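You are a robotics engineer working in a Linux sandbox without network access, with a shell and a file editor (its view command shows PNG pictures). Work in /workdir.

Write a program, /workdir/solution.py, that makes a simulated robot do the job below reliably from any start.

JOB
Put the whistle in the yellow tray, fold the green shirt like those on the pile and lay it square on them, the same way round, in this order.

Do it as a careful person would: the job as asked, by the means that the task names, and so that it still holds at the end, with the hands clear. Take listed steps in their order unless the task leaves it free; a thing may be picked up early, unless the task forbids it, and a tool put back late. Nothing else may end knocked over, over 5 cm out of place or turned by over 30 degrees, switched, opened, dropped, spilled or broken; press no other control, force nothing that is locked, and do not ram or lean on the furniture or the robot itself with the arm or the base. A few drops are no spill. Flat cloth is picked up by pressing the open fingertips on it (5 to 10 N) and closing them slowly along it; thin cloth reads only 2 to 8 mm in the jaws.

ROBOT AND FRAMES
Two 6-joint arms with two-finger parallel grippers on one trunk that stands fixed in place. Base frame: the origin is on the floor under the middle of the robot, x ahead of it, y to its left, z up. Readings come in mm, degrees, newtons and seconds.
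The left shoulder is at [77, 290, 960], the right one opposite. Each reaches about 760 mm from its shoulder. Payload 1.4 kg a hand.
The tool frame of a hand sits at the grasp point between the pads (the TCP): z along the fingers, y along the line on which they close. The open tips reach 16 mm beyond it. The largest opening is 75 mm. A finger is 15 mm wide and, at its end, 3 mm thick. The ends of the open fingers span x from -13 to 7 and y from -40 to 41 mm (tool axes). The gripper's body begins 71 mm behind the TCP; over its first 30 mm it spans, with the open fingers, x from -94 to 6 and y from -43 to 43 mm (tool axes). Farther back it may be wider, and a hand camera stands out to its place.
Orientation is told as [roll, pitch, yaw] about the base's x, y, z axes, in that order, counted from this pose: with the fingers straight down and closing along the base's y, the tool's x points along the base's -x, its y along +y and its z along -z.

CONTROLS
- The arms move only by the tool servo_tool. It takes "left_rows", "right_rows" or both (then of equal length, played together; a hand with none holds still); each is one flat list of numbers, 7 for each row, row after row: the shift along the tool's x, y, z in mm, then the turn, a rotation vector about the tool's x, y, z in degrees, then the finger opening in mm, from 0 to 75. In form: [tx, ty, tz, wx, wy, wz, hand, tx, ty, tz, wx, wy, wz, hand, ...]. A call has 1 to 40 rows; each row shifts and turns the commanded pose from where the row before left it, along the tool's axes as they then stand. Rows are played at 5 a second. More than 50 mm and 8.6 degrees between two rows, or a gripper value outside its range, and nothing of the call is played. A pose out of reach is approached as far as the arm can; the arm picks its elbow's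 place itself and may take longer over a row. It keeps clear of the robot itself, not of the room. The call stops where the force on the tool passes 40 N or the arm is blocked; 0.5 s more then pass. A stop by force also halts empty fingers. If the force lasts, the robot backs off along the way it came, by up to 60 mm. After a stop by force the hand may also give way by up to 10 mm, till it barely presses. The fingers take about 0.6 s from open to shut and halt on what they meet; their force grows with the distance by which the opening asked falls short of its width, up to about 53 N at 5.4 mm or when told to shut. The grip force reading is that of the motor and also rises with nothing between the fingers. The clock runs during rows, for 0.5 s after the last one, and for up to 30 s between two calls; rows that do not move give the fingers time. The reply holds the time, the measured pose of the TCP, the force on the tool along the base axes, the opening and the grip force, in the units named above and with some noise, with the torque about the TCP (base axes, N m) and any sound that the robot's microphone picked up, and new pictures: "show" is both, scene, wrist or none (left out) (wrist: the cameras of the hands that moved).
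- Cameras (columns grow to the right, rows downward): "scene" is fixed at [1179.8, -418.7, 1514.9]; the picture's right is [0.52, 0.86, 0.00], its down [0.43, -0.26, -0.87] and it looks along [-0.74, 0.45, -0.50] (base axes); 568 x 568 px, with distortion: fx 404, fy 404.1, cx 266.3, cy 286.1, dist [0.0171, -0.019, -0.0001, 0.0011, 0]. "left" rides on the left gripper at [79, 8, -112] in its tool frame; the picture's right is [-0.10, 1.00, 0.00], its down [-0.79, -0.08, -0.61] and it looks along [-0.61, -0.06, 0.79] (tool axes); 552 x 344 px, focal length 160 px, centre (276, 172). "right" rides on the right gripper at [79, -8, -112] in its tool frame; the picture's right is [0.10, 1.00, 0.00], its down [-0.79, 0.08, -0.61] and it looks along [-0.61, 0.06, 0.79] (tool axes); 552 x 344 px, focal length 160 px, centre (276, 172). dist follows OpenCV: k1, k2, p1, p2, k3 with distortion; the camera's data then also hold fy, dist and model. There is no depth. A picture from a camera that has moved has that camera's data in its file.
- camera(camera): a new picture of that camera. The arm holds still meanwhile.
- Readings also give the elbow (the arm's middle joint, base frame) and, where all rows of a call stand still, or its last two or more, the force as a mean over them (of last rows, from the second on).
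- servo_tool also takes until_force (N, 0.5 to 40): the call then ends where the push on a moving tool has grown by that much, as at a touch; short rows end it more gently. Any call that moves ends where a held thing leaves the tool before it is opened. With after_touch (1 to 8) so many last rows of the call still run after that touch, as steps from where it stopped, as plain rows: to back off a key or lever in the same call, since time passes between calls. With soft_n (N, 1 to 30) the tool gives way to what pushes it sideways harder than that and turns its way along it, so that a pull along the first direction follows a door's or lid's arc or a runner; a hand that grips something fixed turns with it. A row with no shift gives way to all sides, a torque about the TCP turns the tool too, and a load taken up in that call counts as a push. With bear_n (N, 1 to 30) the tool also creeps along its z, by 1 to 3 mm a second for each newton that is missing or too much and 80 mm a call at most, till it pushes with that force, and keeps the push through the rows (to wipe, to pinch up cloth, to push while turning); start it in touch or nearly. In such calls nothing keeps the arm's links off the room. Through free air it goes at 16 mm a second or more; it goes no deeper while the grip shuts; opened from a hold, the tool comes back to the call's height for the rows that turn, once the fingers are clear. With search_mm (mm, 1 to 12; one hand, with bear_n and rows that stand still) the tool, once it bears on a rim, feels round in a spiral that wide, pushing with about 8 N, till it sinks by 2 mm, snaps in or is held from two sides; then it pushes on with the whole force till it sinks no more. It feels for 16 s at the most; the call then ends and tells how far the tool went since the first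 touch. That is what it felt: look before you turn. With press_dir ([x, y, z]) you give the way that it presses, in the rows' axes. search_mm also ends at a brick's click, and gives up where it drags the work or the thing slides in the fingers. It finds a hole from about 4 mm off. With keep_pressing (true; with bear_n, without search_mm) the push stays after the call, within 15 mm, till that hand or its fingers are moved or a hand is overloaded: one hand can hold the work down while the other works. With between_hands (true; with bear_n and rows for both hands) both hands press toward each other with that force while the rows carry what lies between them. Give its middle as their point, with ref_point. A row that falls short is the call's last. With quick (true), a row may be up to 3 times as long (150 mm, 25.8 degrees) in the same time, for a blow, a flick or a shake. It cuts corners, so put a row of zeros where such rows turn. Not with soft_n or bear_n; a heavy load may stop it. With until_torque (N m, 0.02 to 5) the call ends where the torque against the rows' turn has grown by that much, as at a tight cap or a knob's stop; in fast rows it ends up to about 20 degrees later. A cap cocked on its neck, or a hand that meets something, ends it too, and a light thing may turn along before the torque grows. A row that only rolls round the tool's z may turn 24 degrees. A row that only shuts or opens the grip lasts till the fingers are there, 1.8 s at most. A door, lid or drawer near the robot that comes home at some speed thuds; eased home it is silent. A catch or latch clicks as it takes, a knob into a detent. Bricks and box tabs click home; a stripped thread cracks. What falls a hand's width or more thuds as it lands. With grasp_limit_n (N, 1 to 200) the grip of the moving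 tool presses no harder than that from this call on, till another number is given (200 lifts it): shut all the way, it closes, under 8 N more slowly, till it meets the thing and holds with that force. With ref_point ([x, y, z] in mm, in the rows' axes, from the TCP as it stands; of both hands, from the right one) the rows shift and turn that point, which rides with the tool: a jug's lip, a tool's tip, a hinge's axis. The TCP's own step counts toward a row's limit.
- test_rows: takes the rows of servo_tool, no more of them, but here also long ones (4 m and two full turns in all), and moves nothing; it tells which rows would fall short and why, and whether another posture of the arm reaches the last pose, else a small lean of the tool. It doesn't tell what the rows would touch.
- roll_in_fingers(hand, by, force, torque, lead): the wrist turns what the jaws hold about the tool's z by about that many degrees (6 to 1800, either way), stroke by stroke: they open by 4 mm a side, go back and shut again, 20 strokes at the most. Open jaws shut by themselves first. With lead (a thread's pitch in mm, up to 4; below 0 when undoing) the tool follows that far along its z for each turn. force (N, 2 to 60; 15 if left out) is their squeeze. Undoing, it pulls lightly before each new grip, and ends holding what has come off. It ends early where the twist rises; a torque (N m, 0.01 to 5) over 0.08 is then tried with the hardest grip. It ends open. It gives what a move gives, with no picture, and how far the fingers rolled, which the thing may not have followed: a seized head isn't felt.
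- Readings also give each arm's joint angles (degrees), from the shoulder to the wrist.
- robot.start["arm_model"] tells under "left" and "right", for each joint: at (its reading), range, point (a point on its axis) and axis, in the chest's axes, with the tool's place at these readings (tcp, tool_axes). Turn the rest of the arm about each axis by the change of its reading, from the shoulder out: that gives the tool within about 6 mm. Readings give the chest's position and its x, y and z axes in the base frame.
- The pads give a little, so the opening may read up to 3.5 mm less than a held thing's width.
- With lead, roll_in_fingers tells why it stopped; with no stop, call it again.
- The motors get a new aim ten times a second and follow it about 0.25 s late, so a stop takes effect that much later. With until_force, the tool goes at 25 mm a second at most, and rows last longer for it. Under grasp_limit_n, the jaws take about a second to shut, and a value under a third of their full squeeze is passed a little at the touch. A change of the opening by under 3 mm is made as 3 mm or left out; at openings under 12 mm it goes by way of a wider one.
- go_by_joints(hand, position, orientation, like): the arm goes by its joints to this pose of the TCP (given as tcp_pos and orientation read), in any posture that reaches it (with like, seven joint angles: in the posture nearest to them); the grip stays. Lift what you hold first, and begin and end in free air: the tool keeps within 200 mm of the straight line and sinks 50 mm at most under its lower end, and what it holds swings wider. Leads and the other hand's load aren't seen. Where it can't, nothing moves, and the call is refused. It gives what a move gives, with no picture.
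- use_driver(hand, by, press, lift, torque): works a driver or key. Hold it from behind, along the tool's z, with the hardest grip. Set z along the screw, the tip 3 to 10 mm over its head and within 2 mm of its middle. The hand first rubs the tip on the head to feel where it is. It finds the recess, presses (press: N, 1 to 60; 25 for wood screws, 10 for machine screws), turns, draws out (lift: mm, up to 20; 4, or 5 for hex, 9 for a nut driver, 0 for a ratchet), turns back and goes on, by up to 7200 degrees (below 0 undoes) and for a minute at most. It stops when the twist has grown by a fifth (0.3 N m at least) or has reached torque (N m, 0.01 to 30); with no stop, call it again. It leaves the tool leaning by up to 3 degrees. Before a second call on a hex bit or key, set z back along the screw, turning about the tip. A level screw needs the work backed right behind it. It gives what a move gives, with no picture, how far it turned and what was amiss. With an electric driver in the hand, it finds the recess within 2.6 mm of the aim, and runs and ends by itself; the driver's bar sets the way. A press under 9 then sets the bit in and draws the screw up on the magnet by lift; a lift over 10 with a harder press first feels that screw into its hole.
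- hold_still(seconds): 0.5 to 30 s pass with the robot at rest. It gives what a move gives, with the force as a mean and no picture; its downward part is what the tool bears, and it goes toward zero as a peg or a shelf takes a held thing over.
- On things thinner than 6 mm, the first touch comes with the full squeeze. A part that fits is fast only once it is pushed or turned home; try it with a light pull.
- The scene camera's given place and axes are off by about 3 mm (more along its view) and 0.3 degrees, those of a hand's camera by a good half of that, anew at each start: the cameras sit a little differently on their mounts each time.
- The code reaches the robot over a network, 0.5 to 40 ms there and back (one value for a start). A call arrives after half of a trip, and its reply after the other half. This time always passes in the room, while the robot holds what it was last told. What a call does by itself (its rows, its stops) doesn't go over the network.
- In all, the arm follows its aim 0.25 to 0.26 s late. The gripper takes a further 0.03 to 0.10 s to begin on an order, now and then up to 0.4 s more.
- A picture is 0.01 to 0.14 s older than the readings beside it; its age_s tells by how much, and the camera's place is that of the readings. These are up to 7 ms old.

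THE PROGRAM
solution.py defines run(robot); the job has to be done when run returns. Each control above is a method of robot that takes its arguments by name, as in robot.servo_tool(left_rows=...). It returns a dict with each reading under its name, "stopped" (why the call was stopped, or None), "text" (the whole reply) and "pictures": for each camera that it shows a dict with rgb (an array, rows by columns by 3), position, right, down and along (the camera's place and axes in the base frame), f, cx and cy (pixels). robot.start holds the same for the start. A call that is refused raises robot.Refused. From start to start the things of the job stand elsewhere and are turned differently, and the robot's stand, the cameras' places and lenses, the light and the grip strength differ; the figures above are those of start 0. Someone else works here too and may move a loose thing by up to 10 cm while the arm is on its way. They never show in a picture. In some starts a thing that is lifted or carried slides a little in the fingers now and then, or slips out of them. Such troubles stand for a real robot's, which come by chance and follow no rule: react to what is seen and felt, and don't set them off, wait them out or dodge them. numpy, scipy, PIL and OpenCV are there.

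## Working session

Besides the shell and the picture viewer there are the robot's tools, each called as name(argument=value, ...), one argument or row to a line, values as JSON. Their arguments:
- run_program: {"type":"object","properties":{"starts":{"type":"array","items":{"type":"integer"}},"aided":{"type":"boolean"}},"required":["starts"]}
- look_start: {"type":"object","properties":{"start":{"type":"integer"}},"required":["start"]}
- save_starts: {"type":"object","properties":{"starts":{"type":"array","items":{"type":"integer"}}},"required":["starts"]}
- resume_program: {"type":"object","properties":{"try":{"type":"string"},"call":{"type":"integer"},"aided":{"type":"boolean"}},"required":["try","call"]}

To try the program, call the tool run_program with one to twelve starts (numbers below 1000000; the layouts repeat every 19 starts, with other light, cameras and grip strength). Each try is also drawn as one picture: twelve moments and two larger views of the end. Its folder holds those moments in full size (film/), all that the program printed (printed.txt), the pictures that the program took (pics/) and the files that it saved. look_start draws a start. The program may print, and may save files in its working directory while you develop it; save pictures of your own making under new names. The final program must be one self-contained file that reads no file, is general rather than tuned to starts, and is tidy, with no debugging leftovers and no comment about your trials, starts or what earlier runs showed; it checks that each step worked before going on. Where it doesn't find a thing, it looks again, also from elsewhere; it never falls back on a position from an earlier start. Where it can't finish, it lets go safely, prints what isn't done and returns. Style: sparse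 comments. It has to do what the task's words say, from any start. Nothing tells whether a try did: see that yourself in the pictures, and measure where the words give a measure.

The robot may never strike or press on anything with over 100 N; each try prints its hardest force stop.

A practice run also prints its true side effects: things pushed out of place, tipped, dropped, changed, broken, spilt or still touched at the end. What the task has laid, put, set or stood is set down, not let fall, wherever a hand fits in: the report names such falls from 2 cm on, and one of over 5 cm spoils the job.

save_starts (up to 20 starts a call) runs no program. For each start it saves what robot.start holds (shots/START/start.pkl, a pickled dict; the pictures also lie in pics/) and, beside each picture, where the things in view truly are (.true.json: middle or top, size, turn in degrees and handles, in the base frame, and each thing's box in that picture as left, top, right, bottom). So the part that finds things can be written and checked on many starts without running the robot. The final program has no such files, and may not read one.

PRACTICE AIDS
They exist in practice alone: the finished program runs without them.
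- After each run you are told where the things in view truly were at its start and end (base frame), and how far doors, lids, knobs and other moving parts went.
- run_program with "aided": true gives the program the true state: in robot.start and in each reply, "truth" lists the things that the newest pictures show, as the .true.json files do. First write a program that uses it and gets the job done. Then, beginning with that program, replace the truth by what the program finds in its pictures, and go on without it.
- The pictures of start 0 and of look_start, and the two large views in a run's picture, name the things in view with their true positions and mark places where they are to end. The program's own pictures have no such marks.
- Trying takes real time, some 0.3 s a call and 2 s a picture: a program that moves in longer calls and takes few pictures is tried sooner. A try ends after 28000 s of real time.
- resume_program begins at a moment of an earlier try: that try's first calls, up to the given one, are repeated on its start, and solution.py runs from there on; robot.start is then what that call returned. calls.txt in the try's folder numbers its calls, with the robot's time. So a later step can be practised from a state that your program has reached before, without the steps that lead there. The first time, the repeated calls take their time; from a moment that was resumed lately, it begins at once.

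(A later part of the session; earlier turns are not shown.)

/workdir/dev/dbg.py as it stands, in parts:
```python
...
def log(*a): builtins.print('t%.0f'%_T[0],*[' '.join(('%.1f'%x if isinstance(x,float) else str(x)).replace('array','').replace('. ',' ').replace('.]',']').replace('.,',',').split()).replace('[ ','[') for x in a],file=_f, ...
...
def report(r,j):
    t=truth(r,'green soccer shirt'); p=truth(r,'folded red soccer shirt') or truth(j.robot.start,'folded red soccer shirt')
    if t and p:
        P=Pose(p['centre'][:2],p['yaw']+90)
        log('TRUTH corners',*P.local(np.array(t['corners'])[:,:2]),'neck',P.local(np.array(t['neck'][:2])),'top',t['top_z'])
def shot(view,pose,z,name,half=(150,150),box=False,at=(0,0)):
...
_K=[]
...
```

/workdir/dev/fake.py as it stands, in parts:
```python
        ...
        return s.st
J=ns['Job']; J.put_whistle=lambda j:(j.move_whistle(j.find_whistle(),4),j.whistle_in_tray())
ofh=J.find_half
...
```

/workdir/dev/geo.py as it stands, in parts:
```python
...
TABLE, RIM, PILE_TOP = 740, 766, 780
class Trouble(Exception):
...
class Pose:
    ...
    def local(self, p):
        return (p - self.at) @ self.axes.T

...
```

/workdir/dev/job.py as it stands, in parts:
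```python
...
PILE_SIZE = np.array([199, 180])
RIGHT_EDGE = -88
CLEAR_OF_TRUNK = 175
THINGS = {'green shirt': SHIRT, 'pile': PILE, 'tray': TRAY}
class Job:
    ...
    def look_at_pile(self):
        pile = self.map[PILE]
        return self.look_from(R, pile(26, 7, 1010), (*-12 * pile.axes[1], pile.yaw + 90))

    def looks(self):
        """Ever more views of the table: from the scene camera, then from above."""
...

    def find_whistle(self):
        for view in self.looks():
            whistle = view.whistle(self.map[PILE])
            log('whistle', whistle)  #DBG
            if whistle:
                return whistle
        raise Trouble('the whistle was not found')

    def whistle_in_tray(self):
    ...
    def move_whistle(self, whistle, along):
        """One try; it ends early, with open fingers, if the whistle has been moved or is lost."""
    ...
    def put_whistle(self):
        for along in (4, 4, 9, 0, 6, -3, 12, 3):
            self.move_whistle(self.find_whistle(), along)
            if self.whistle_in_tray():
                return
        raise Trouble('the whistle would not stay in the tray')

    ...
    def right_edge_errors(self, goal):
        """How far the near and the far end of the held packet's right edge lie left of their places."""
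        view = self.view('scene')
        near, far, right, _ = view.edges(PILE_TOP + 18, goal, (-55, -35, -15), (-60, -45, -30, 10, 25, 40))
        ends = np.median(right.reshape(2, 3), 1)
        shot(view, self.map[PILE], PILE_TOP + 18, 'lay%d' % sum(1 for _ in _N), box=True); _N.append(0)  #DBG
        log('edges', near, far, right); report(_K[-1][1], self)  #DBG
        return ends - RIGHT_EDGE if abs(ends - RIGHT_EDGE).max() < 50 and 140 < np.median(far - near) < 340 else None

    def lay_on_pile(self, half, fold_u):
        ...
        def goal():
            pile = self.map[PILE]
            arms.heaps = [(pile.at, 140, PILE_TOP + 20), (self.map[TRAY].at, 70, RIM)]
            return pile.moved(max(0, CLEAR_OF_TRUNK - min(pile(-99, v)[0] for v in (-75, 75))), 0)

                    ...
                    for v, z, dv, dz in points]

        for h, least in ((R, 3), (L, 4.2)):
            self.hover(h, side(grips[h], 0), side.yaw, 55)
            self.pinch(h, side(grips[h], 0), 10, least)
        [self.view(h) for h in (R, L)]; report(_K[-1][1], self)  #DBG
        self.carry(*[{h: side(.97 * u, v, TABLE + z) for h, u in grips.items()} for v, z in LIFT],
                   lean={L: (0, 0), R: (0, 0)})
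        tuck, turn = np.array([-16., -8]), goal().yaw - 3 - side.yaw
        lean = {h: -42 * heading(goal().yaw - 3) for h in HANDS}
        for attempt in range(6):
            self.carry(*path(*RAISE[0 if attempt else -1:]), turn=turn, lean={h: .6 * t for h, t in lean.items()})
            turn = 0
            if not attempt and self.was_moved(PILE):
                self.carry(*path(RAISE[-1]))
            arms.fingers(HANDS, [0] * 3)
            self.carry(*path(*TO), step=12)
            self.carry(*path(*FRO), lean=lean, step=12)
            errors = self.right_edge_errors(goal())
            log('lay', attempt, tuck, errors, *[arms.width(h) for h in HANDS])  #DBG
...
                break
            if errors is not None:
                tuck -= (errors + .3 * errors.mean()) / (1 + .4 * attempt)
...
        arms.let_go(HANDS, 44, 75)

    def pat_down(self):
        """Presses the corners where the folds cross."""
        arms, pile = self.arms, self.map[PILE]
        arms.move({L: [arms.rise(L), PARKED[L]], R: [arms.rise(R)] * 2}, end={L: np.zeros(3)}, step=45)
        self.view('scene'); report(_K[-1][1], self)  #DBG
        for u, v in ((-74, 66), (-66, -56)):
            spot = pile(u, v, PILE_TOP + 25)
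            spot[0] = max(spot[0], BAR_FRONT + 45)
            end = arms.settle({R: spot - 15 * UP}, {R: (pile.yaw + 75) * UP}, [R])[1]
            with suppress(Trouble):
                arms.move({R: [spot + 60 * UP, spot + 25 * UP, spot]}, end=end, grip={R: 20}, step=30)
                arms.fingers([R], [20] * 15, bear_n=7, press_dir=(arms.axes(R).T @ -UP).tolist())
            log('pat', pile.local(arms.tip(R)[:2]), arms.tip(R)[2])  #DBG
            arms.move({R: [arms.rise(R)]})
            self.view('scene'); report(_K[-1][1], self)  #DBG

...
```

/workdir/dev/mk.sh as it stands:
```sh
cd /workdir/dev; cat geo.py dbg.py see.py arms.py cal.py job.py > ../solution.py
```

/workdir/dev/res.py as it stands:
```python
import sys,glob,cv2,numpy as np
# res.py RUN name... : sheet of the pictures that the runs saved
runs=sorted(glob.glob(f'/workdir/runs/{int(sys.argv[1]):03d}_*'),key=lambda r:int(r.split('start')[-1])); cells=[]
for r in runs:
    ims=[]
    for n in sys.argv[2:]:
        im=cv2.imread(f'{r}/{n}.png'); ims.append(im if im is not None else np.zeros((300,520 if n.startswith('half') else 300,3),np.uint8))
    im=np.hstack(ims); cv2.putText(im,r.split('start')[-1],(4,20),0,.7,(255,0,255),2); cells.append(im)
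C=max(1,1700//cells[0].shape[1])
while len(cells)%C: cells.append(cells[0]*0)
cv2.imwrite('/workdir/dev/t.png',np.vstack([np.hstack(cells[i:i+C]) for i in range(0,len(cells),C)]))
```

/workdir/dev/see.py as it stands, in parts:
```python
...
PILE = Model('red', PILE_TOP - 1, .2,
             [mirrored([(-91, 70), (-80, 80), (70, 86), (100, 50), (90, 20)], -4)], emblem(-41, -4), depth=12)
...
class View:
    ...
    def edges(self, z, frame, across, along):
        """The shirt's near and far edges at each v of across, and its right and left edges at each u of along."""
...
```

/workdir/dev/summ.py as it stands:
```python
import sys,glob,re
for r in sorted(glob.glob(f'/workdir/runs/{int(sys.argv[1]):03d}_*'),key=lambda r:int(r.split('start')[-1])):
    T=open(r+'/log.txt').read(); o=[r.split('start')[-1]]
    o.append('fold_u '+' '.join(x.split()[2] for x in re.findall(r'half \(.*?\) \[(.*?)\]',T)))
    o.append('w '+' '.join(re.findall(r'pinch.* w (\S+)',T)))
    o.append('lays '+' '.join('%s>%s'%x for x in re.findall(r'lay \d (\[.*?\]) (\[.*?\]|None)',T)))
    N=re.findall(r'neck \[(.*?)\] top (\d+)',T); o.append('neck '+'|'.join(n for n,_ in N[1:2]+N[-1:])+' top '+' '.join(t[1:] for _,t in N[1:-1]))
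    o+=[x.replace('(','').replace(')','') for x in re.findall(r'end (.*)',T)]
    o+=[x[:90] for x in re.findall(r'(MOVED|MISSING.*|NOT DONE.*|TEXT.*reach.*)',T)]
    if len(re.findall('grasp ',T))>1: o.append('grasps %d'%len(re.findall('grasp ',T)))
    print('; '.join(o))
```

```bash
cd /workdir/dev; cp job.py job018.py; cat > ed.py <<'E'
def sub(f,a,b):
    t=open(f).read(); assert t.count(a)==1,(f,t.count(a),a); open(f,'w').write(t.replace(a,b))
E
python - <<'E'
from ed import sub
sub('job.py','''        """How far the near and the far end of the held packet's right edge lie left of their places."""
        view = self.view('scene')
        near, far, right, _ = view.edges(PILE_TOP + 18, goal, (-55, -35, -15), (-60, -45, -30, 10, 25, 40))
        ends = np.median(right.reshape(2, 3), 1)
''','''        """How far the near and the far end of the held packet's right edge surely lie left of their places."""
        view, z = self.view('scene'), PILE_TOP + 21
        near, far, right, _ = view.edges(z, goal, (-55, -35, -15), (-60, -45, -30, 10, 25, 40))
        slant = np.hypot(1, goal.local(view.eye[:2])[1] / (view.eye[2] - z))
        errors = np.median(right.reshape(2, 3), 1) + FOLD_RADIUS * (slant - 1) - RIGHT_EDGE
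''')
sub('job.py',"        return ends - RIGHT_EDGE if abs(ends - RIGHT_EDGE).max() < 50 and 140 < np.median(far - near) < 340 else None\n",
"        unhidden = errors.max() < 50 and np.median(far - near) > 140\n        return errors.clip(-50, 50 if unhidden else 0)\n")
sub('job.py',"RIGHT_EDGE = -88","RIGHT_EDGE, FOLD_RADIUS = np.array([-84, -87]), 11")
sub('job.py','''            if attempt and (attempt > 1 if errors is None else abs(errors).max() < 4.5 + 2.5 * attempt):
                break
            if errors is not None:
                tuck -= (errors + .3 * errors.mean()) / (1 + .4 * attempt)
                tuck = tuck.mean().clip(-42, 30) + (tuck - tuck.mean()).clip(-14, 14)
''','''            if attempt and abs(errors).max() < 4.5 + 2.5 * attempt:
                break
            tuck -= (errors + .3 * errors.mean()) / (1 + .4 * attempt)
            tuck = tuck.mean().clip(-42, 30) + (tuck - tuck.mean()).clip(-14, 14)
''')
sub('job.py',"np.array([-16., -8])","np.array([-14., -3])")
sub('job.py','''    def find_whistle(self):
        for view in self.looks():
            whistle = view.whistle(self.map[PILE])
            log('whistle', whistle)  #DBG
            if whistle:
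                return whistle
        raise Trouble('the whistle was not found')
''','''    def find_whistle(self, sure_fit):
        """The first find that fits this well, or else the best one of all views."""
        found = []
        for view in self.looks():
            found += filter(None, [view.whistle(self.map[PILE])])
            log('whistle', found)  #DBG
            if found and found[-1].fit > sure_fit:
                break
        if not found:
            raise Trouble('the whistle was not found')
        return max(found, key=lambda p: p.fit)
''')
sub('job.py','''        for along in (4, 4, 9, 0, 6, -3, 12, 3):
            self.move_whistle(self.find_whistle(), along)
''','''        for attempt, along in enumerate((4, 4, 9, 0, 6, -3, 12, 3)):
            self.move_whistle(self.find_whistle(.5 + .1 * attempt), along)
''')
sub('job.py',"for u, v in ((-74, 66), (-66, -56)):","for u, v in PATS:")
sub('job.py',"CLEAR_OF_TRUNK = 175","PATS = (-74, 60), (-66, -56), (-70, 0), (35, -55), (0, 5), (45, 52)\nCLEAR_OF_TRUNK = 175")
sub('job.py','''            self.view('scene'); report(_K[-1][1], self)  #DBG

    def check_pile''','''            self.view('scene'); report(_K[-1][1], self)  #DBG
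            if (u, v) == PATS[1]: shot(self.look_at_pile(), pile, PILE_TOP + 18, 'mid', box=True)  #DBG

    def check_pile''')
sub('fake.py',"j.find_whistle()","j.find_whistle(.5)")
E
sh mk.sh; python fake.py 3; grep -E "===|NOT|PLAN|cpu|lay|whistle" /tmp/fake/log.txt
```

```text
Not done: fold the green shirt and lay it square on the pile (its edges are not within 25 mm of the pile's)
t0 === start 3
t18 whistle [(490 -71 47d f0.83)]
t107 lay 0 [-14 -3] [0 0] 6 6
t121 lay 1 [-14 -3] [0 0] 6 6
t173 NOT DONE its edges are not within 25 mm of the pile's
t177 cpu 36.2
```

run_program(
  starts=[112,113,114,115,116,117,118,119,120,121,122,123],
  aided=true,
)

```text
start 112: the program ran to its end; ended at 140 s after 61 calls; force stops 0; side effects: none; picture: runs/019_start112/film.png
truly, at the start (base frame, mm): whistle middle [543.0, -62.0, 749.0], turned -63.0 degrees; tray top [563.0, -209.0, 744.0], turned -81.0 degrees; green soccer shirt middle [394.0, 225.0, 742.0], its own corners (two of the hem, then the upper outer ends) [[183.0, 368.0, 742.0], [195.0, 67.0, 742.0], [503.0, -1.0, 743.0], [486.0, 459.0, 743.0]], the middle of its top edge [574.0, 232.0, 742.0], 100% lying open; folded red soccer shirt middle [301.0, -177.0, 770.0], turned -91.0 degrees; folded blue soccer shirt middle [307.0, -183.0, 750.0], turned -93.0 degrees; yellow tray middle [563.0, -209.0, 753.0], turned -81.0 degrees
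truly, at the end (base frame, mm): whistle middle [547.0, -205.0, 753.0], turned -43.0 degrees; tray top [563.0, -209.0, 744.0], turned -81.0 degrees; green soccer shirt middle [360.0, 116.0, 747.0], its own corners (two of the hem, then the upper outer ends) [[372.0, 296.0, 742.0], [516.0, 42.0, 742.0], [444.0, -30.0, 741.0], [245.0, 267.0, 743.0]], the middle of its top edge [442.0, 165.0, 746.0], 55% lying open; folded red soccer shirt middle [301.0, -177.0, 770.0], turned -91.0 degrees; folded blue soccer shirt middle [307.0, -183.0, 750.0], turned -93.0 degrees; bar drawing middle [310.0, 780.0, 876.0], its own corners [[188.0, 907.0, 876.0], [217.0, 630.0, 877.0], [432.0, 653.0, 876.0], [403.0, 930.0, 876.0]], 100% lying open; bar unit top drawer middle [332.0, 780.0, 793.0], slid to 0.0 (shut 0.0, open 420.0); yellow tray middle [563.0, -209.0, 753.0], turned -81.0 degrees
truly, parts that move: bar unit top drawer slides from 0 (shut) to 420 (open) mm: 0 at the start, 0 to 0 on the way, 0 at the end; bar unit second drawer slides from 0 (shut) to 420 (open) mm: 0 at the start, 0 to 0 on the way, 0 at the end
Not done: fold the green shirt and lay it square on the pile (a move fell short: out of reach)

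start 113: the program ran to its end; ended at 272 s after 116 calls; force stops 0; side effects: none; picture: runs/019_start113/film.png
truly, at the start (base frame, mm): whistle middle [634.0, -24.0, 749.0], turned 161.0 degrees; tray top [540.0, -261.0, 744.0], turned -92.0 degrees; green soccer shirt middle [404.0, 185.0, 742.0], its own corners (two of the hem, then the upper outer ends) [[166.0, 273.0, 742.0], [249.0, -16.0, 742.0], [565.0, -8.0, 743.0], [438.0, 434.0, 743.0]], the middle of its top edge [578.0, 235.0, 742.0], 100% lying open; folded red soccer shirt middle [313.0, -219.0, 770.0], turned -90.0 degrees; folded blue soccer shirt middle [319.0, -225.0, 750.0], turned -93.0 degrees; yellow tray middle [540.0, -261.0, 753.0], turned -92.0 degrees
truly, at the end (base frame, mm): whistle middle [539.0, -258.0, 753.0], turned -166.0 degrees; tray top [540.0, -261.0, 744.0], turned -92.0 degrees; green soccer shirt middle [304.0, -226.0, 793.0], its own corners (two of the hem, then the upper outer ends) [[401.0, -182.0, 782.0], [381.0, -231.0, 782.0], [365.0, -229.0, 782.0], [290.0, -248.0, 793.0]], the middle of its top edge [398.0, -226.0, 792.0], 27% lying open; folded red soccer shirt middle [313.0, -219.0, 770.0], turned -90.0 degrees; folded blue soccer shirt middle [319.0, -225.0, 750.0], turned -93.0 degrees; bar drawing middle [310.0, 730.0, 876.0], its own corners [[188.0, 857.0, 876.0], [217.0, 580.0, 877.0], [432.0, 603.0, 876.0], [403.0, 880.0, 876.0]], 100% lying open; bar unit top drawer middle [332.0, 730.0, 793.0], slid to 0.0 (shut 0.0, open 420.0); yellow tray middle [540.0, -261.0, 753.0], turned -92.0 degrees; work gloves middle [576.0, 728.0, 889.0], turned -82.0 degrees
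truly, parts that move: bar unit top drawer slides from 0 (shut) to 420 (open) mm: 0 at the start, 0 to 0 on the way, 0 at the end; bar unit second drawer slides from 0 (shut) to 420 (open) mm: 0 at the start, 0 to 0 on the way, 0 at the end

start 114: the program ran to its end; ended at 313 s after 133 calls; force stops 0; side effects: none; picture: runs/019_start114/film.png
truly, at the start (base frame, mm): whistle middle [573.0, -120.0, 749.0], turned -167.0 degrees; tray top [574.0, -224.0, 744.0], turned -87.0 degrees; green soccer shirt middle [415.0, 237.0, 742.0], its own corners (two of the hem, then the upper outer ends) [[222.0, 402.0, 742.0], [199.0, 102.0, 742.0], [498.0, 0.0, 743.0], [533.0, 459.0, 743.0]], the middle of its top edge [594.0, 223.0, 742.0], 100% lying open; folded red soccer shirt middle [301.0, -147.0, 770.0], turned -85.0 degrees; folded blue soccer shirt middle [308.0, -152.0, 750.0], turned -87.0 degrees
truly, at the end (base frame, mm): tray top [574.0, -224.0, 744.0], turned -87.0 degrees; green soccer shirt middle [290.0, -145.0, 794.0], its own corners (two of the hem, then the upper outer ends) [[379.0, -125.0, 782.0], [368.0, -129.0, 782.0], [330.0, -90.0, 782.0], [310.0, -187.0, 798.0]], the middle of its top edge [386.0, -146.0, 803.0], 24% lying open; folded red soccer shirt middle [301.0, -147.0, 770.0], turned -84.0 degrees; folded blue soccer shirt middle [308.0, -152.0, 750.0], turned -87.0 degrees; bar drawing middle [310.0, 780.0, 876.0], its own corners [[188.0, 907.0, 876.0], [217.0, 630.0, 877.0], [432.0, 653.0, 876.0], [403.0, 930.0, 876.0]], 100% lying open; bar unit top drawer middle [332.0, 780.0, 793.0], slid to 0.0 (shut 0.0, open 420.0); yellow tray middle [574.0, -224.0, 753.0], turned -87.0 degrees
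truly, parts that move: bar unit top drawer slides from 0 (shut) to 420 (open) mm: 0 at the start, 0 to 0 on the way, 0 at the end; bar unit second drawer slides from 0 (shut) to 420 (open) mm: 0 at the start, 0 to 0 on the way, 0 at the end
Not done: fold the green shirt and lay it square on the pile (its edges are not within 25 mm of the pile's)

start 115: the program ran to its end; ended at 249 s after 113 calls; force stops 0; side effects: none; picture: runs/019_start115/film.png
truly, at the start (base frame, mm): whistle middle [591.0, -101.0, 749.0], turned -58.0 degrees; tray top [515.0, -239.0, 744.0], turned -91.0 degrees; green soccer shirt middle [387.0, 200.0, 742.0], its own corners (two of the hem, then the upper outer ends) [[186.0, 356.0, 742.0], [178.0, 55.0, 742.0], [482.0, -33.0, 743.0], [494.0, 427.0, 743.0]], the middle of its top edge [567.0, 195.0, 742.0], 100% lying open; folded red soccer shirt middle [284.0, -223.0, 770.0], turned -83.0 degrees; folded blue soccer shirt middle [291.0, -226.0, 750.0], turned -86.0 degrees; yellow tray middle [515.0, -239.0, 753.0], turned -91.0 degrees
truly, at the end (base frame, mm): whistle middle [502.0, -241.0, 753.0], turned -55.0 degrees; tray top [515.0, -239.0, 744.0], turned -91.0 degrees; green soccer shirt middle [270.0, -226.0, 793.0], its own corners (two of the hem, then the upper outer ends) [[359.0, -176.0, 782.0], [348.0, -222.0, 782.0], [303.0, -202.0, 782.0], [281.0, -241.0, 791.0]], the middle of its top edge [359.0, -218.0, 790.0], 28% lying open; folded red soccer shirt middle [284.0, -223.0, 770.0], turned -83.0 degrees; folded blue soccer shirt middle [291.0, -226.0, 750.0], turned -86.0 degrees; bar drawing middle [310.0, 730.0, 876.0], its own corners [[188.0, 857.0, 876.0], [217.0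, 580.0, 877.0], [432.0, 603.0, 876.0], [403.0, 880.0, 876.0]], 100% lying open; bar unit top drawer middle [332.0, 730.0, 793.0], slid to 0.0 (shut 0.0, open 420.0); yellow tray middle [515.0, -239.0, 753.0], turned -91.0 degrees; work gloves middle [576.0, 728.0, 889.0], turned -82.0 degrees
truly, parts that move: bar unit top drawer slides from 0 (shut) to 420 (open) mm: 0 at the start, 0 to 0 on the way, 0 at the end; bar unit second drawer slides from 0 (shut) to 420 (open) mm: 0 at the start, 0 to 0 on the way, 0 at the end

start 116: the program ran to its end; ended at 252 s after 111 calls; force stops 0; side effects: none; picture: runs/019_start116/film.png
truly, at the start (base frame, mm): whistle middle [489.0, -19.0, 749.0], turned -124.0 degrees; tray top [575.0, -148.0, 744.0], turned -73.0 degrees; green soccer shirt middle [375.0, 297.0, 742.0], its own corners (two of the hem, then the upper outer ends) [[169.0, 446.0, 742.0], [171.0, 145.0, 742.0], [478.0, 68.0, 743.0], [474.0, 528.0, 743.0]], the middle of its top edge [555.0, 299.0, 742.0], 100% lying open; folded red soccer shirt middle [296.0, -81.0, 770.0], turned -106.0 degrees; folded blue soccer shirt middle [297.0, -90.0, 750.0], turned -109.0 degrees; yellow tray middle [575.0, -148.0, 753.0], turned -73.0 degrees
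truly, at the end (base frame, mm): whistle middle [580.0, -142.0, 753.0], turned -143.0 degrees; tray top [575.0, -148.0, 744.0], turned -73.0 degrees; green soccer shirt middle [290.0, -79.0, 793.0], its own corners (two of the hem, then the upper outer ends) [[369.0, -60.0, 782.0], [363.0, -115.0, 782.0], [333.0, -81.0, 782.0], [275.0, -96.0, 800.0]], the middle of its top edge [378.0, -106.0, 794.0], 27% lying open; folded red soccer shirt middle [296.0, -81.0, 770.0], turned -106.0 degrees; bar drawing middle [310.0, 830.0, 876.0], its own corners [[188.0, 957.0, 876.0], [217.0, 680.0, 877.0], [432.0, 703.0, 876.0], [403.0, 980.0, 876.0]], 100% lying open; folded blue soccer shirt middle [297.0, -90.0, 750.0], turned -109.0 degrees; bar unit top drawer middle [332.0, 830.0, 793.0], slid to 0.0 (shut 0.0, open 420.0)
truly, parts that move: bar unit top drawer slides from 0 (shut) to 420 (open) mm: 0 at the start, 0 to 0 on the way, 0 at the end

start 117: the program ran to its end; ended at 242 s after 114 calls; force stops 0; side effects: none; picture: runs/019_start117/film.png
truly, at the start (base frame, mm): whistle middle [494.0, -65.0, 749.0], turned 34.0 degrees; tray top [623.0, -126.0, 744.0], turned -118.0 degrees; green soccer shirt middle [423.0, 250.0, 742.0], its own corners (two of the hem, then the upper outer ends) [[187.0, 345.0, 742.0], [262.0, 53.0, 742.0], [578.0, 52.0, 743.0], [463.0, 498.0, 743.0]], the middle of its top edge [597.0, 295.0, 742.0], 100% lying open; folded red soccer shirt middle [292.0, -154.0, 770.0], turned -91.0 degrees; folded blue soccer shirt middle [298.0, -161.0, 750.0], turned -93.0 degrees; yellow tray middle [623.0, -126.0, 753.0], turned -118.0 degrees
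truly, at the end (base frame, mm): whistle middle [621.0, -134.0, 753.0], turned 22.0 degrees; tray top [623.0, -126.0, 744.0], turned -118.0 degrees; green soccer shirt middle [284.0, -150.0, 791.0], its own corners (two of the hem, then the upper outer ends) [[376.0, -124.0, 782.0], [369.0, -175.0, 782.0], [331.0, -132.0, 782.0], [324.0, -149.0, 786.0]], the middle of its top edge [375.0, -152.0, 790.0], 30% lying open; folded red soccer shirt middle [292.0, -154.0, 770.0], turned -91.0 degrees; folded blue soccer shirt middle [298.0, -161.0, 750.0], turned -93.0 degrees; bar drawing middle [310.0, 780.0, 876.0], its own corners [[188.0, 907.0, 876.0], [217.0, 630.0, 877.0], [432.0, 653.0, 876.0], [403.0, 930.0, 876.0]], 100% lying open; bar unit top drawer middle [332.0, 780.0, 793.0], slid to 0.0 (shut 0.0, open 420.0)
truly, parts that move: bar unit top drawer slides from 0 (shut) to 420 (open) mm: 0 at the start, 0 to 0 on the way, 0 at the end; bar unit second drawer slides from 0 (shut) to 420 (open) mm: 0 at the start, 0 to 0 on the way, 0 at the end

start 118: the program ran to its end; ended at 249 s after 111 calls; force stops 0; side effects: none; picture: runs/019_start118/film.png
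truly, at the start (base frame, mm): whistle middle [529.0, -203.0, 749.0], turned 38.0 degrees; tray top [568.0, -321.0, 744.0], turned -84.0 degrees; green soccer shirt middle [422.0, 163.0, 742.0], its own corners (two of the hem, then the upper outer ends) [[199.0, 285.0, 742.0], [239.0, -14.0, 742.0], [552.0, -52.0, 743.0], [491.0, 404.0, 743.0]], the middle of its top edge [600.0, 186.0, 742.0], 100% lying open; folded red soccer shirt middle [354.0, -232.0, 770.0], turned -86.0 degrees; folded blue soccer shirt middle [361.0, -237.0, 750.0], turned -88.0 degrees; yellow tray middle [568.0, -321.0, 753.0], turned -84.0 degrees
truly, at the end (base frame, mm): whistle middle [565.0, -324.0, 753.0], turned 18.0 degrees; tray top [568.0, -321.0, 744.0], turned -84.0 degrees; green soccer shirt middle [350.0, -234.0, 793.0], its own corners (two of the hem, then the upper outer ends) [[435.0, -185.0, 782.0], [435.0, -242.0, 782.0], [392.0, -200.0, 782.0], [348.0, -254.0, 794.0]], the middle of its top edge [445.0, -222.0, 785.0], 28% lying open; bar drawing middle [360.0, 680.0, 876.0], its own corners [[238.0, 807.0, 876.0], [267.0, 530.0, 877.0], [482.0, 553.0, 876.0], [453.0, 830.0, 876.0]], 100% lying open; folded red soccer shirt middle [354.0, -232.0, 770.0], turned -86.0 degrees; folded blue soccer shirt middle [361.0, -237.0, 750.0], turned -88.0 degrees; bar unit top drawer middle [382.0, 680.0, 793.0], slid to 0.0 (shut 0.0, open 420.0); yellow tray middle [568.0, -321.0, 753.0], turned -84.0 degrees; work gloves middle [626.0, 678.0, 889.0], turned -82.0 degrees
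truly, parts that move: bar unit top drawer slides from 0 (shut) to 420 (open) mm: 0 at the start, 0 to 0 on the way, 0 at the end; bar unit second drawer slides from 0 (shut) to 420 (open) mm: 0 at the start, 0 to 0 on the way, 0 at the end

start 119: the program ran to its end; ended at 262 s after 112 calls; force stops 0; side effects: none; picture: runs/019_start119/film.png
truly, at the start (base frame, mm): whistle middle [586.0, -102.0, 749.0], turned -101.0 degrees; tray top [552.0, -244.0, 744.0], turned -86.0 degrees; green soccer shirt middle [401.0, 193.0, 742.0], its own corners (two of the hem, then the upper outer ends) [[198.0, 347.0, 742.0], [193.0, 46.0, 742.0], [498.0, -39.0, 743.0], [506.0, 421.0, 743.0]], the middle of its top edge [581.0, 190.0, 742.0], 100% lying open; folded red soccer shirt middle [299.0, -187.0, 770.0], turned -96.0 degrees; folded blue soccer shirt middle [304.0, -194.0, 750.0], turned -98.0 degrees; yellow tray middle [552.0, -244.0, 753.0], turned -86.0 degrees
truly, at the end (base frame, mm): whistle middle [556.0, -228.0, 753.0], turned -140.0 degrees; tray top [552.0, -244.0, 744.0], turned -86.0 degrees; green soccer shirt middle [289.0, -184.0, 792.0], its own corners (two of the hem, then the upper outer ends) [[388.0, -168.0, 782.0], [372.0, -189.0, 783.0], [345.0, -155.0, 782.0], [264.0, -205.0, 795.0]], the middle of its top edge [381.0, -196.0, 793.0], 27% lying open; folded red soccer shirt middle [300.0, -187.0, 770.0], turned -96.0 degrees; folded blue soccer shirt middle [304.0, -194.0, 750.0], turned -98.0 degrees; yellow tray middle [552.0, -244.0, 753.0], turned -86.0 degrees; work gloves middle [576.0, 728.0, 889.0], turned -82.0 degrees
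truly, parts that move: bar unit top drawer slides from 0 (shut) to 420 (open) mm: 0 at the start, 0 to 0 on the way, 0 at the end; bar unit second drawer slides from 0 (shut) to 420 (open) mm: 0 at the start, 0 to 0 on the way, 0 at the end

start 120: the program ran to its end; ended at 263 s after 113 calls; force stops 0; side effects: none; picture: runs/019_start120/film.png
truly, at the start (base frame, mm): whistle middle [392.0, -68.0, 749.0], turned -157.0 degrees; tray top [584.0, -145.0, 744.0], turned -117.0 degrees; green soccer shirt middle [396.0, 194.0, 742.0], its own corners (two of the hem, then the upper outer ends) [[182.0, 332.0, 742.0], [200.0, 32.0, 742.0], [510.0, -29.0, 743.0], [483.0, 430.0, 743.0]], the middle of its top edge [576.0, 205.0, 742.0], 100% lying open; folded red soccer shirt middle [284.0, -210.0, 770.0], turned -86.0 degrees; folded blue soccer shirt middle [292.0, -216.0, 750.0], turned -89.0 degrees; yellow tray middle [584.0, -145.0, 753.0], turned -117.0 degrees
truly, at the end (base frame, mm): whistle middle [586.0, -142.0, 753.0], turned -168.0 degrees; tray top [584.0, -145.0, 744.0], turned -117.0 degrees; green soccer shirt middle [272.0, -209.0, 792.0], its own corners (two of the hem, then the upper outer ends) [[369.0, -173.0, 782.0], [354.0, -207.0, 782.0], [328.0, -187.0, 782.0], [271.0, -244.0, 792.0]], the middle of its top edge [364.0, -199.0, 790.0], 27% lying open; folded red soccer shirt middle [285.0, -210.0, 770.0], turned -86.0 degrees; folded blue soccer shirt middle [292.0, -216.0, 750.0], turned -89.0 degrees; bar drawing middle [310.0, 730.0, 876.0], its own corners [[188.0, 857.0, 876.0], [217.0, 580.0, 877.0], [432.0, 603.0, 876.0], [403.0, 880.0, 876.0]], 100% lying open; bar unit top drawer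 middle [332.0, 730.0, 793.0], slid to 0.0 (shut 0.0, open 420.0); bar unit second drawer middle [329.0, 730.0, 653.0], slid to 0.0 (shut 0.0, open 420.0); work gloves middle [576.0, 728.0, 889.0], turned -82.0 degrees
truly, parts that move: bar unit top drawer slides from 0 (shut) to 420 (open) mm: 0 at the start, 0 to 0 on the way, 0 at the end; bar unit second drawer slides from 0 (shut) to 420 (open) mm: 0 at the start, 0 to 0 on the way, 0 at the end

start 121: the program ran to its end; ended at 255 s after 112 calls; force stops 0; side effects: none; picture: runs/019_start121/film.png
truly, at the start (base frame, mm): whistle middle [488.0, -174.0, 749.0], turned -104.0 degrees; tray top [604.0, -303.0, 744.0], turned -79.0 degrees; green soccer shirt middle [434.0, 131.0, 742.0], its own corners (two of the hem, then the upper outer ends) [[221.0, 271.0, 742.0], [237.0, -30.0, 742.0], [547.0, -93.0, 743.0], [523.0, 366.0, 743.0]], the middle of its top edge [614.0, 141.0, 742.0], 100% lying open; folded red soccer shirt middle [311.0, -252.0, 770.0], turned -86.0 degrees; folded blue soccer shirt middle [318.0, -257.0, 750.0], turned -88.0 degrees; yellow tray middle [604.0, -303.0, 753.0], turned -79.0 degrees
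truly, at the end (base frame, mm): whistle middle [594.0, -300.0, 753.0], turned -68.0 degrees; tray top [604.0, -303.0, 744.0], turned -79.0 degrees; green soccer shirt middle [305.0, -256.0, 792.0], its own corners (two of the hem, then the upper outer ends) [[394.0, -205.0, 782.0], [389.0, -252.0, 782.0], [359.0, -253.0, 783.0], [304.0, -289.0, 800.0]], the middle of its top edge [395.0, -238.0, 796.0], 28% lying open; folded red soccer shirt middle [311.0, -252.0, 770.0], turned -86.0 degrees; bar drawing middle [310.0, 680.0, 876.0], its own corners [[188.0, 807.0, 876.0], [217.0, 530.0, 877.0], [432.0, 553.0, 876.0], [403.0, 830.0, 876.0]], 100% lying open; folded blue soccer shirt middle [318.0, -257.0, 750.0], turned -88.0 degrees; bar unit top drawer middle [332.0, 680.0, 793.0], slid to 0.0 (shut 0.0, open 420.0); work gloves middle [576.0, 678.0, 889.0], turned -82.0 degrees; yellow tray middle [604.0, -303.0, 753.0], turned -79.0 degrees
truly, parts that move: bar unit top drawer slides from 0 (shut) to 420 (open) mm: 0 at the start, 0 to 0 on the way, 0 at the end; bar unit second drawer slides from 0 (shut) to 420 (open) mm: 0 at the start, 0 to 0 on the way, 0 at the end; orbital sander switch slides from 0 (shut) to 13 (open) mm: 0 at the start, 0 to 0 on the way, 0 at the end

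start 122: the program ran to its end; ended at 250 s after 114 calls; force stops 0; side effects: none; picture: runs/019_start122/film.png
truly, at the start (base frame, mm): whistle middle [560.0, -67.0, 749.0], turned -17.0 degrees; tray top [558.0, -276.0, 744.0], turned -90.0 degrees; green soccer shirt middle [420.0, 185.0, 742.0], its own corners (two of the hem, then the upper outer ends) [[176.0, 255.0, 742.0], [281.0, -28.0, 742.0], [595.0, 4.0, 743.0], [435.0, 436.0, 743.0]], the middle of its top edge [589.0, 247.0, 742.0], 100% lying open; folded red soccer shirt middle [272.0, -139.0, 770.0], turned -96.0 degrees; folded blue soccer shirt middle [277.0, -146.0, 750.0], turned -98.0 degrees; yellow tray middle [558.0, -276.0, 753.0], turned -90.0 degrees
truly, at the end (base frame, mm): whistle middle [557.0, -277.0, 753.0], turned -19.0 degrees; tray top [558.0, -276.0, 744.0], turned -90.0 degrees; green soccer shirt middle [272.0, -141.0, 793.0], its own corners (two of the hem, then the upper outer ends) [[357.0, -129.0, 782.0], [347.0, -157.0, 782.0], [327.0, -137.0, 783.0], [259.0, -155.0, 793.0]], the middle of its top edge [367.0, -146.0, 788.0], 28% lying open; bar drawing middle [310.0, 730.0, 876.0], its own corners [[188.0, 857.0, 876.0], [217.0, 580.0, 877.0], [432.0, 603.0, 876.0], [403.0, 880.0, 876.0]], 100% lying open; bar unit top drawer middle [332.0, 730.0, 793.0], slid to 0.0 (shut 0.0, open 420.0); folded red soccer shirt middle [272.0, -139.0, 770.0], turned -96.0 degrees; folded blue soccer shirt middle [277.0, -146.0, 750.0], turned -98.0 degrees; yellow tray middle [558.0, -276.0, 753.0], turned -90.0 degrees; work gloves middle [576.0, 728.0, 889.0], turned -82.0 degrees
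truly, parts that move: bar unit top drawer slides from 0 (shut) to 420 (open) mm: 0 at the start, 0 to 0 on the way, 0 at the end; bar unit second drawer slides from 0 (shut) to 420 (open) mm: 0 at the start, 0 to 0 on the way, 0 at the end; orbital sander switch slides from 0 (shut) to 13 (open) mm: 0 at the start, 0 to 0 on the way, 0 at the end

start 123: the program ran to its end; ended at 257 s after 114 calls; force stops 0; side effects: none; picture: runs/019_start123/film.png
truly, at the start (base frame, mm): whistle middle [534.0, 32.0, 749.0], turned 8.0 degrees; tray top [529.0, -114.0, 744.0], turned -104.0 degrees; green soccer shirt middle [384.0, 276.0, 742.0], its own corners (two of the hem, then the upper outer ends) [[167.0, 409.0, 742.0], [192.0, 109.0, 742.0], [504.0, 56.0, 743.0], [465.0, 514.0, 743.0]], the middle of its top edge [563.0, 292.0, 742.0], 100% lying open; folded red soccer shirt middle [291.0, -79.0, 770.0], turned -73.0 degrees; folded blue soccer shirt middle [299.0, -79.0, 750.0], turned -75.0 degrees; yellow tray middle [529.0, -114.0, 753.0], turned -104.0 degrees
truly, at the end (base frame, mm): whistle middle [539.0, -113.0, 753.0], turned 10.0 degrees; tray top [529.0, -114.0, 744.0], turned -104.0 degrees; green soccer shirt middle [286.0, -88.0, 792.0], its own corners (two of the hem, then the upper outer ends) [[365.0, -46.0, 782.0], [353.0, -66.0, 782.0], [308.0, -64.0, 782.0], [317.0, -104.0, 792.0]], the middle of its top edge [373.0, -49.0, 795.0], 29% lying open; folded red soccer shirt middle [291.0, -79.0, 770.0], turned -73.0 degrees; folded blue soccer shirt middle [299.0, -79.0, 750.0], turned -75.0 degrees; bar drawing middle [310.0, 830.0, 876.0], its own corners [[188.0, 957.0, 876.0], [217.0, 680.0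, 877.0], [432.0, 703.0, 876.0], [403.0, 980.0, 876.0]], 100% lying open; bar unit top drawer middle [332.0, 830.0, 793.0], slid to 0.0 (shut 0.0, open 420.0); yellow tray middle [529.0, -114.0, 753.0], turned -104.0 degrees
truly, parts that move: bar unit top drawer slides from 0 (shut) to 420 (open) mm: 0 at the start, 0 to 0 on the way, 0 at the end
```

```bash
cd /workdir/dev && python summ.py 19 | cut -c1-250 | sed 's/; TEXT.*//'; cut -c1-260 ../runs/019_start112/log.txt; echo; cut -c1-220 ../runs/019_start114/log.txt | tail -48; python res.py 19 mid end 2>/dev/null
```

```text
112; fold_u -51; w 3.1 2.8 7.0; lays ; neck 135 344 top 
113; fold_u -54; w 3.4 4.4 7.3 6.1; lays [-14 -3]>[12 -0] [-27 -5]>[10 -2] [-33 -5]>[10 0] [-37 -9]>[2 -4]; neck 86 0|85 -7 top 22 21 23 25 25 25 17 17 17 17 17; [-101 -97] [98 84] [199 181] [-39, -6], 2.0
114; fold_u -54; w 4.7 2.9 6.8 7.2; lays [-14 -3]>[0 -50] [10 38]>[0 -50] [16 44]>[0 -50] [16 44]>[0 -50] [16 44]>[0 -50] [16 44]>[0 -50]; neck 87 1|85 -8 top 28 30 26 24 23 23 22 22 14 13 13 12 13; [-101 -68] [101 79] [202 146] [-40, -14], -1.0; MIS
115; fold_u -52; w 5.2 3.9 5.7 6.8; lays [-14 -3]>[23 13] [-43 -21]>[-17 -11] [-28 -11]>[2 1]; neck 78 2|75 -4 top 26 21 22 22 22 16 16 16 16 14; [-105 -101] [91 89] [196 190] [-48, -6], -1.0
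116; fold_u -54; w 2.9 3.8 6.1 7.0; lays [-14 -3]>[-15 -20] [6 22]>[11 7] [-3 15]>[7 4]; neck 85 8|86 -1 top 23 25 26 26 26 17 17 16 15 15; [-106 -92] [96 90] [202 182] [-40, 5], -5.0
117; fold_u -55; w 2.5 3.0 7.0 5.0; lays [-14 -3]>[7 -0] [-23 -4]>[-3 -14] [-19 8]>[-1 -4]; neck 82 6|83 3 top 31 27 26 23 22 16 16 16 16 15; [-95 -96] [104 108] [198 204] [-36, -3], 1.0000000000000004
118; fold_u -54; w 3.8 4.5 6.7 7.4; lays [-14 -3]>[-7 -11] [-4 11]>[7 4] [-11 7]>[0 -1]; neck 89 9|91 4 top 26 29 28 28 24 24 24 24 23 19; [-93 -96] [103 83] [195 179] [-33, -15], 5.0
119; fold_u -54; w 3.7 3.7 7.1 6.8; lays [-14 -3]>[10 -13] [-20 8]>[5 -13] [-16 12]>[7 -9]; neck 82 10|81 -0 top 27 28 25 20 16 16 16 16 14 10; [-98 -98] [98 85] [196 183] [-40, -15], 4.0
120; fold_u -54; w 4.5 4.5 6.1 6.4; lays [-14 -3]>[1 -11] [-14 9]>[-3 -14] [-9 19]>[6 9]; neck 85 10|80 5 top 32 26 28 27 27 12 12 10 10 10; [-103 -88] [96 85] [199 173] [-43, -2], 1.9999999999999991
121; fold_u -53; w 2.9 4.4 7.8 6.5; lays [-14 -3]>[12 14] [-30 -20]>[-10 -0] [-22 -19]>[2 -3]; neck 81 12|85 8 top 26 24 20 17 17 14 14 12 12 12; [-98 -97] [101 84] [198 181] [-36, -4], 2.0
122; fold_u -56; w 4.0 4.5 7.7 5.4; lays [-14 -3]>[1 -2] [-14 -1]>[9 6] [-22 -7]>[9 5]; neck 96 10|95 3 top 24 24 25 24 24 17 18 16 16 17; [-90 -93] [108 91] [198 184] [-26, -3], 3.0
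123; fold_u -55; w 2.9 3.8 7.0 6.6; lays [-14 -3]>[-2 -9] [-10 8]>[-4 -11] [-6 17]>[-4 -4]; neck 92 10|87 5 top 24 19 18 18 16 12 12 10 10 10; [-92 -104] [103 84] [195 188] [-33, -13], 3.0
t20 calib [3 -1 -0 -8 -13 -23 30 43 37 4 15 3 41 -16 9 240 32 90 -3 9 11 -1 0 -1] 156 131 182 133 263
t20 map (449 227 2d f0.70) (304 -173 -0d f0.38) (566 -207 9d f0.85)
t20 map-truth [8 -0] [3 4]
t31 whistle [(561 -62 149d f0.65)]
t31 grasp 18.2 right [-11 -19 -31] [-8 -21 -20] False
t35 seen (542 -50 -46d f0.89)
t40 grasped [554 -59 746] 15.1
t43 again yellow (570 -210 8d f0.85) (570 -210 8d f0.74)
t44 placed [561 -202 752] 15.1
t51 in tray? (566 -207 9d f0.85) (564 -210 11d f0.76) [([-22, 21]), ([7, -2])]
t56 again green (448 228 2d f0.70) (448 228 2d f0.66)
t56 again red (308 -172 -1d f0.39) (308 -172 -1d f0.39)
t69 pinch right [-1 -1 -0] [6 0 92] w 3.1
t86 pinch left [-1 2 2] [1 0 -88] w 2.8
t98 release 2.8 3.1
t107 half (348 94 30d f0.61) [-47 -50 -51 -51 -49] [144 142 141 138 137]
t127 pinch right [-3 -0 3] [2 -2 40] w 7.0
t127 PLAN gap 31 {'right': ([0, 0, 0, 0, 0, 30, 0, 0, 0])} {'left': ([370, 225, 788]), 'right': ([270, 160, 756])}
t128 TEXT right hand out of reach, approached as far as the arm can: row 5 (row 5: the arm would meet the robot's body; short by 3.0 mm and 7.0 degrees)
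t128 PLAN gap 37 {'right': ([0, 0, 0, 0, 0, 30, 0, 0, 0])} {'left': ([370, 225, 788]), 'right': ([270, 160, 756])}
t129 TEXT right hand out of reach, approached as far as the arm can: row 1 (row 1: the arm would meet the robot's body; short by 3.0 mm and 6.0 degrees)
t129 PLAN gap 44 {'right': ([0, 0, 0, 0, 0, 30, 0, 0, 0])} {'left': ([370, 225, 788]), 'right': ([270, 160, 756])}
t130 TEXT right hand out of reach, approached as far as the arm can: row 1 (row 1: the arm would meet the robot's body; short by 4.0 mm and 7.0 degrees)
t130 NOT DONE a move fell short: out of reach
t140 TRUTH corners [63 474] [-87 409] [88 103] [211 223] neck [135 344] top 771.0
t140 cpu 24.5

t66 in tray? (582 -219 4d f0.50) (576 -222 4d f0.77) [([33, 29]), ([8, 0])]
t70 again green None None
t70 again red None None
t83 pinch right [2 2 3] [14 -1 85] w 4.7
t95 pinch left [-1 -3 2] [-2 0 85] w 2.9
t106 release 2.8 2.8
t115 half (356 120 30d f0.67) [-50 -53 -54 -56 -56] [141 138 133 137 126]
t128 TEXT stopped in row 9 (right hand): the held thing left the tool; the commanded pose is now the measured one
t136 pinch right [1 3 6] [10 -9 47] w 6.8
t152 pinch left [-14 -5 8] [-13 22 33] w 7.2
t152 TRUTH corners [54 447] [-23 418] [121 110] [235 237] neck [158 350] top 775.0
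t160 again red None None
t172 edges [29 42 58] [104 91 83] [0 0 0 -230 -235 -225]
t172 TRUTH corners [78 82] [-102 65] [-100 -57] [90 -61] neck [87 1] top 828.0
t172 lay 0 [-14 -3] [0 -50] 6.9 6.3
t188 edges [51 50 64] [100 83 78] [43 46 53 -232 -235 -230]
t188 TRUTH corners [78 81] [-101 64] [-98 -56] [102 -45] neck [87 2] top 830.0
t188 lay 1 [10 38] [0 -50] 6.8 6.0
t204 edges [64 53 62] [104 90 74] [0 49 54 -230 -235 -232]
t204 TRUTH corners [78 82] [-101 66] [-99 -57] [104 -45] neck [87 3] top 826.0
t204 lay 2 [16 44] [0 -50] 6.8 5.0
t220 edges [90 56 66] [98 77 74] [31 31 36 -232 -235 -232]
t220 TRUTH corners [79 80] [-101 64] [-101 -57] [102 -47] neck [85 2] top 824.0
t220 lay 3 [16 44] [0 -50] 6.7 5.0
t236 edges [39 52 72] [104 84 72] [40 43 47 -232 -235 -225]
t236 TRUTH corners [81 80] [-100 65] [-100 -57] [103 -47] neck [86 1] top 823.0
t236 lay 4 [16 44] [0 -50] 6.7 5.0
t252 edges [71 54 64] [100 90 70] [56 53 56 -232 -235 -230]
t252 TRUTH corners [79 81] [-101 64] [-101 -57] [103 -46] neck [86 4] top 823.0
t252 lay 5 [16 44] [0 -50] 6.7 4.8
t260 TRUTH corners [83 77] [-94 71] [-103 -59] [103 -49] neck [84 -0] top 822.0
t264 TEXT right hand out of reach, approached as far as the arm can: row 12 (row 12: the arm would meet the robot's body; short by 11.0 mm and 3.0 degrees)
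t267 pat [-75 61] 794.6
t268 TRUTH corners [82 78] [-93 78] [-102 -58] [103 -48] neck [84 -0] top 822.0
t274 pat [-66 -58] 794.8
t276 TRUTH corners [83 73] [-94 75] [-103 -60] [102 -52] neck [84 -4] top 814.0
t284 pat [-69 -2] 795.2
t285 TRUTH corners [84 72] [-94 76] [-104 -59] [101 -54] neck [84 -6] top 813.0
t291 pat [34 -54] 791.7
t293 TRUTH corners [85 69] [-92 76] [-104 -60] [101 -56] neck [85 -8] top 813.0
t298 pat [1 5] 795.4
t299 TRUTH corners [86 67] [-92 76] [-104 -61] [101 -55] neck [85 -9] top 812.0
t305 pat [44 54] 792.3
t306 TRUTH corners [86 68] [-93 76] [-104 -61] [101 -56] neck [85 -8] top 813.0
t308 end [-101 -68] [101 79] [202 146] (([-40, -14]), -1.0)
t308 NOT DONE its edges are not within 25 mm of the pile's
t313 TRUTH corners [86 68] [-93 76] [-104 -61] [101 -56] neck [85 -8] top 813.0
t313 cpu 45.2
```

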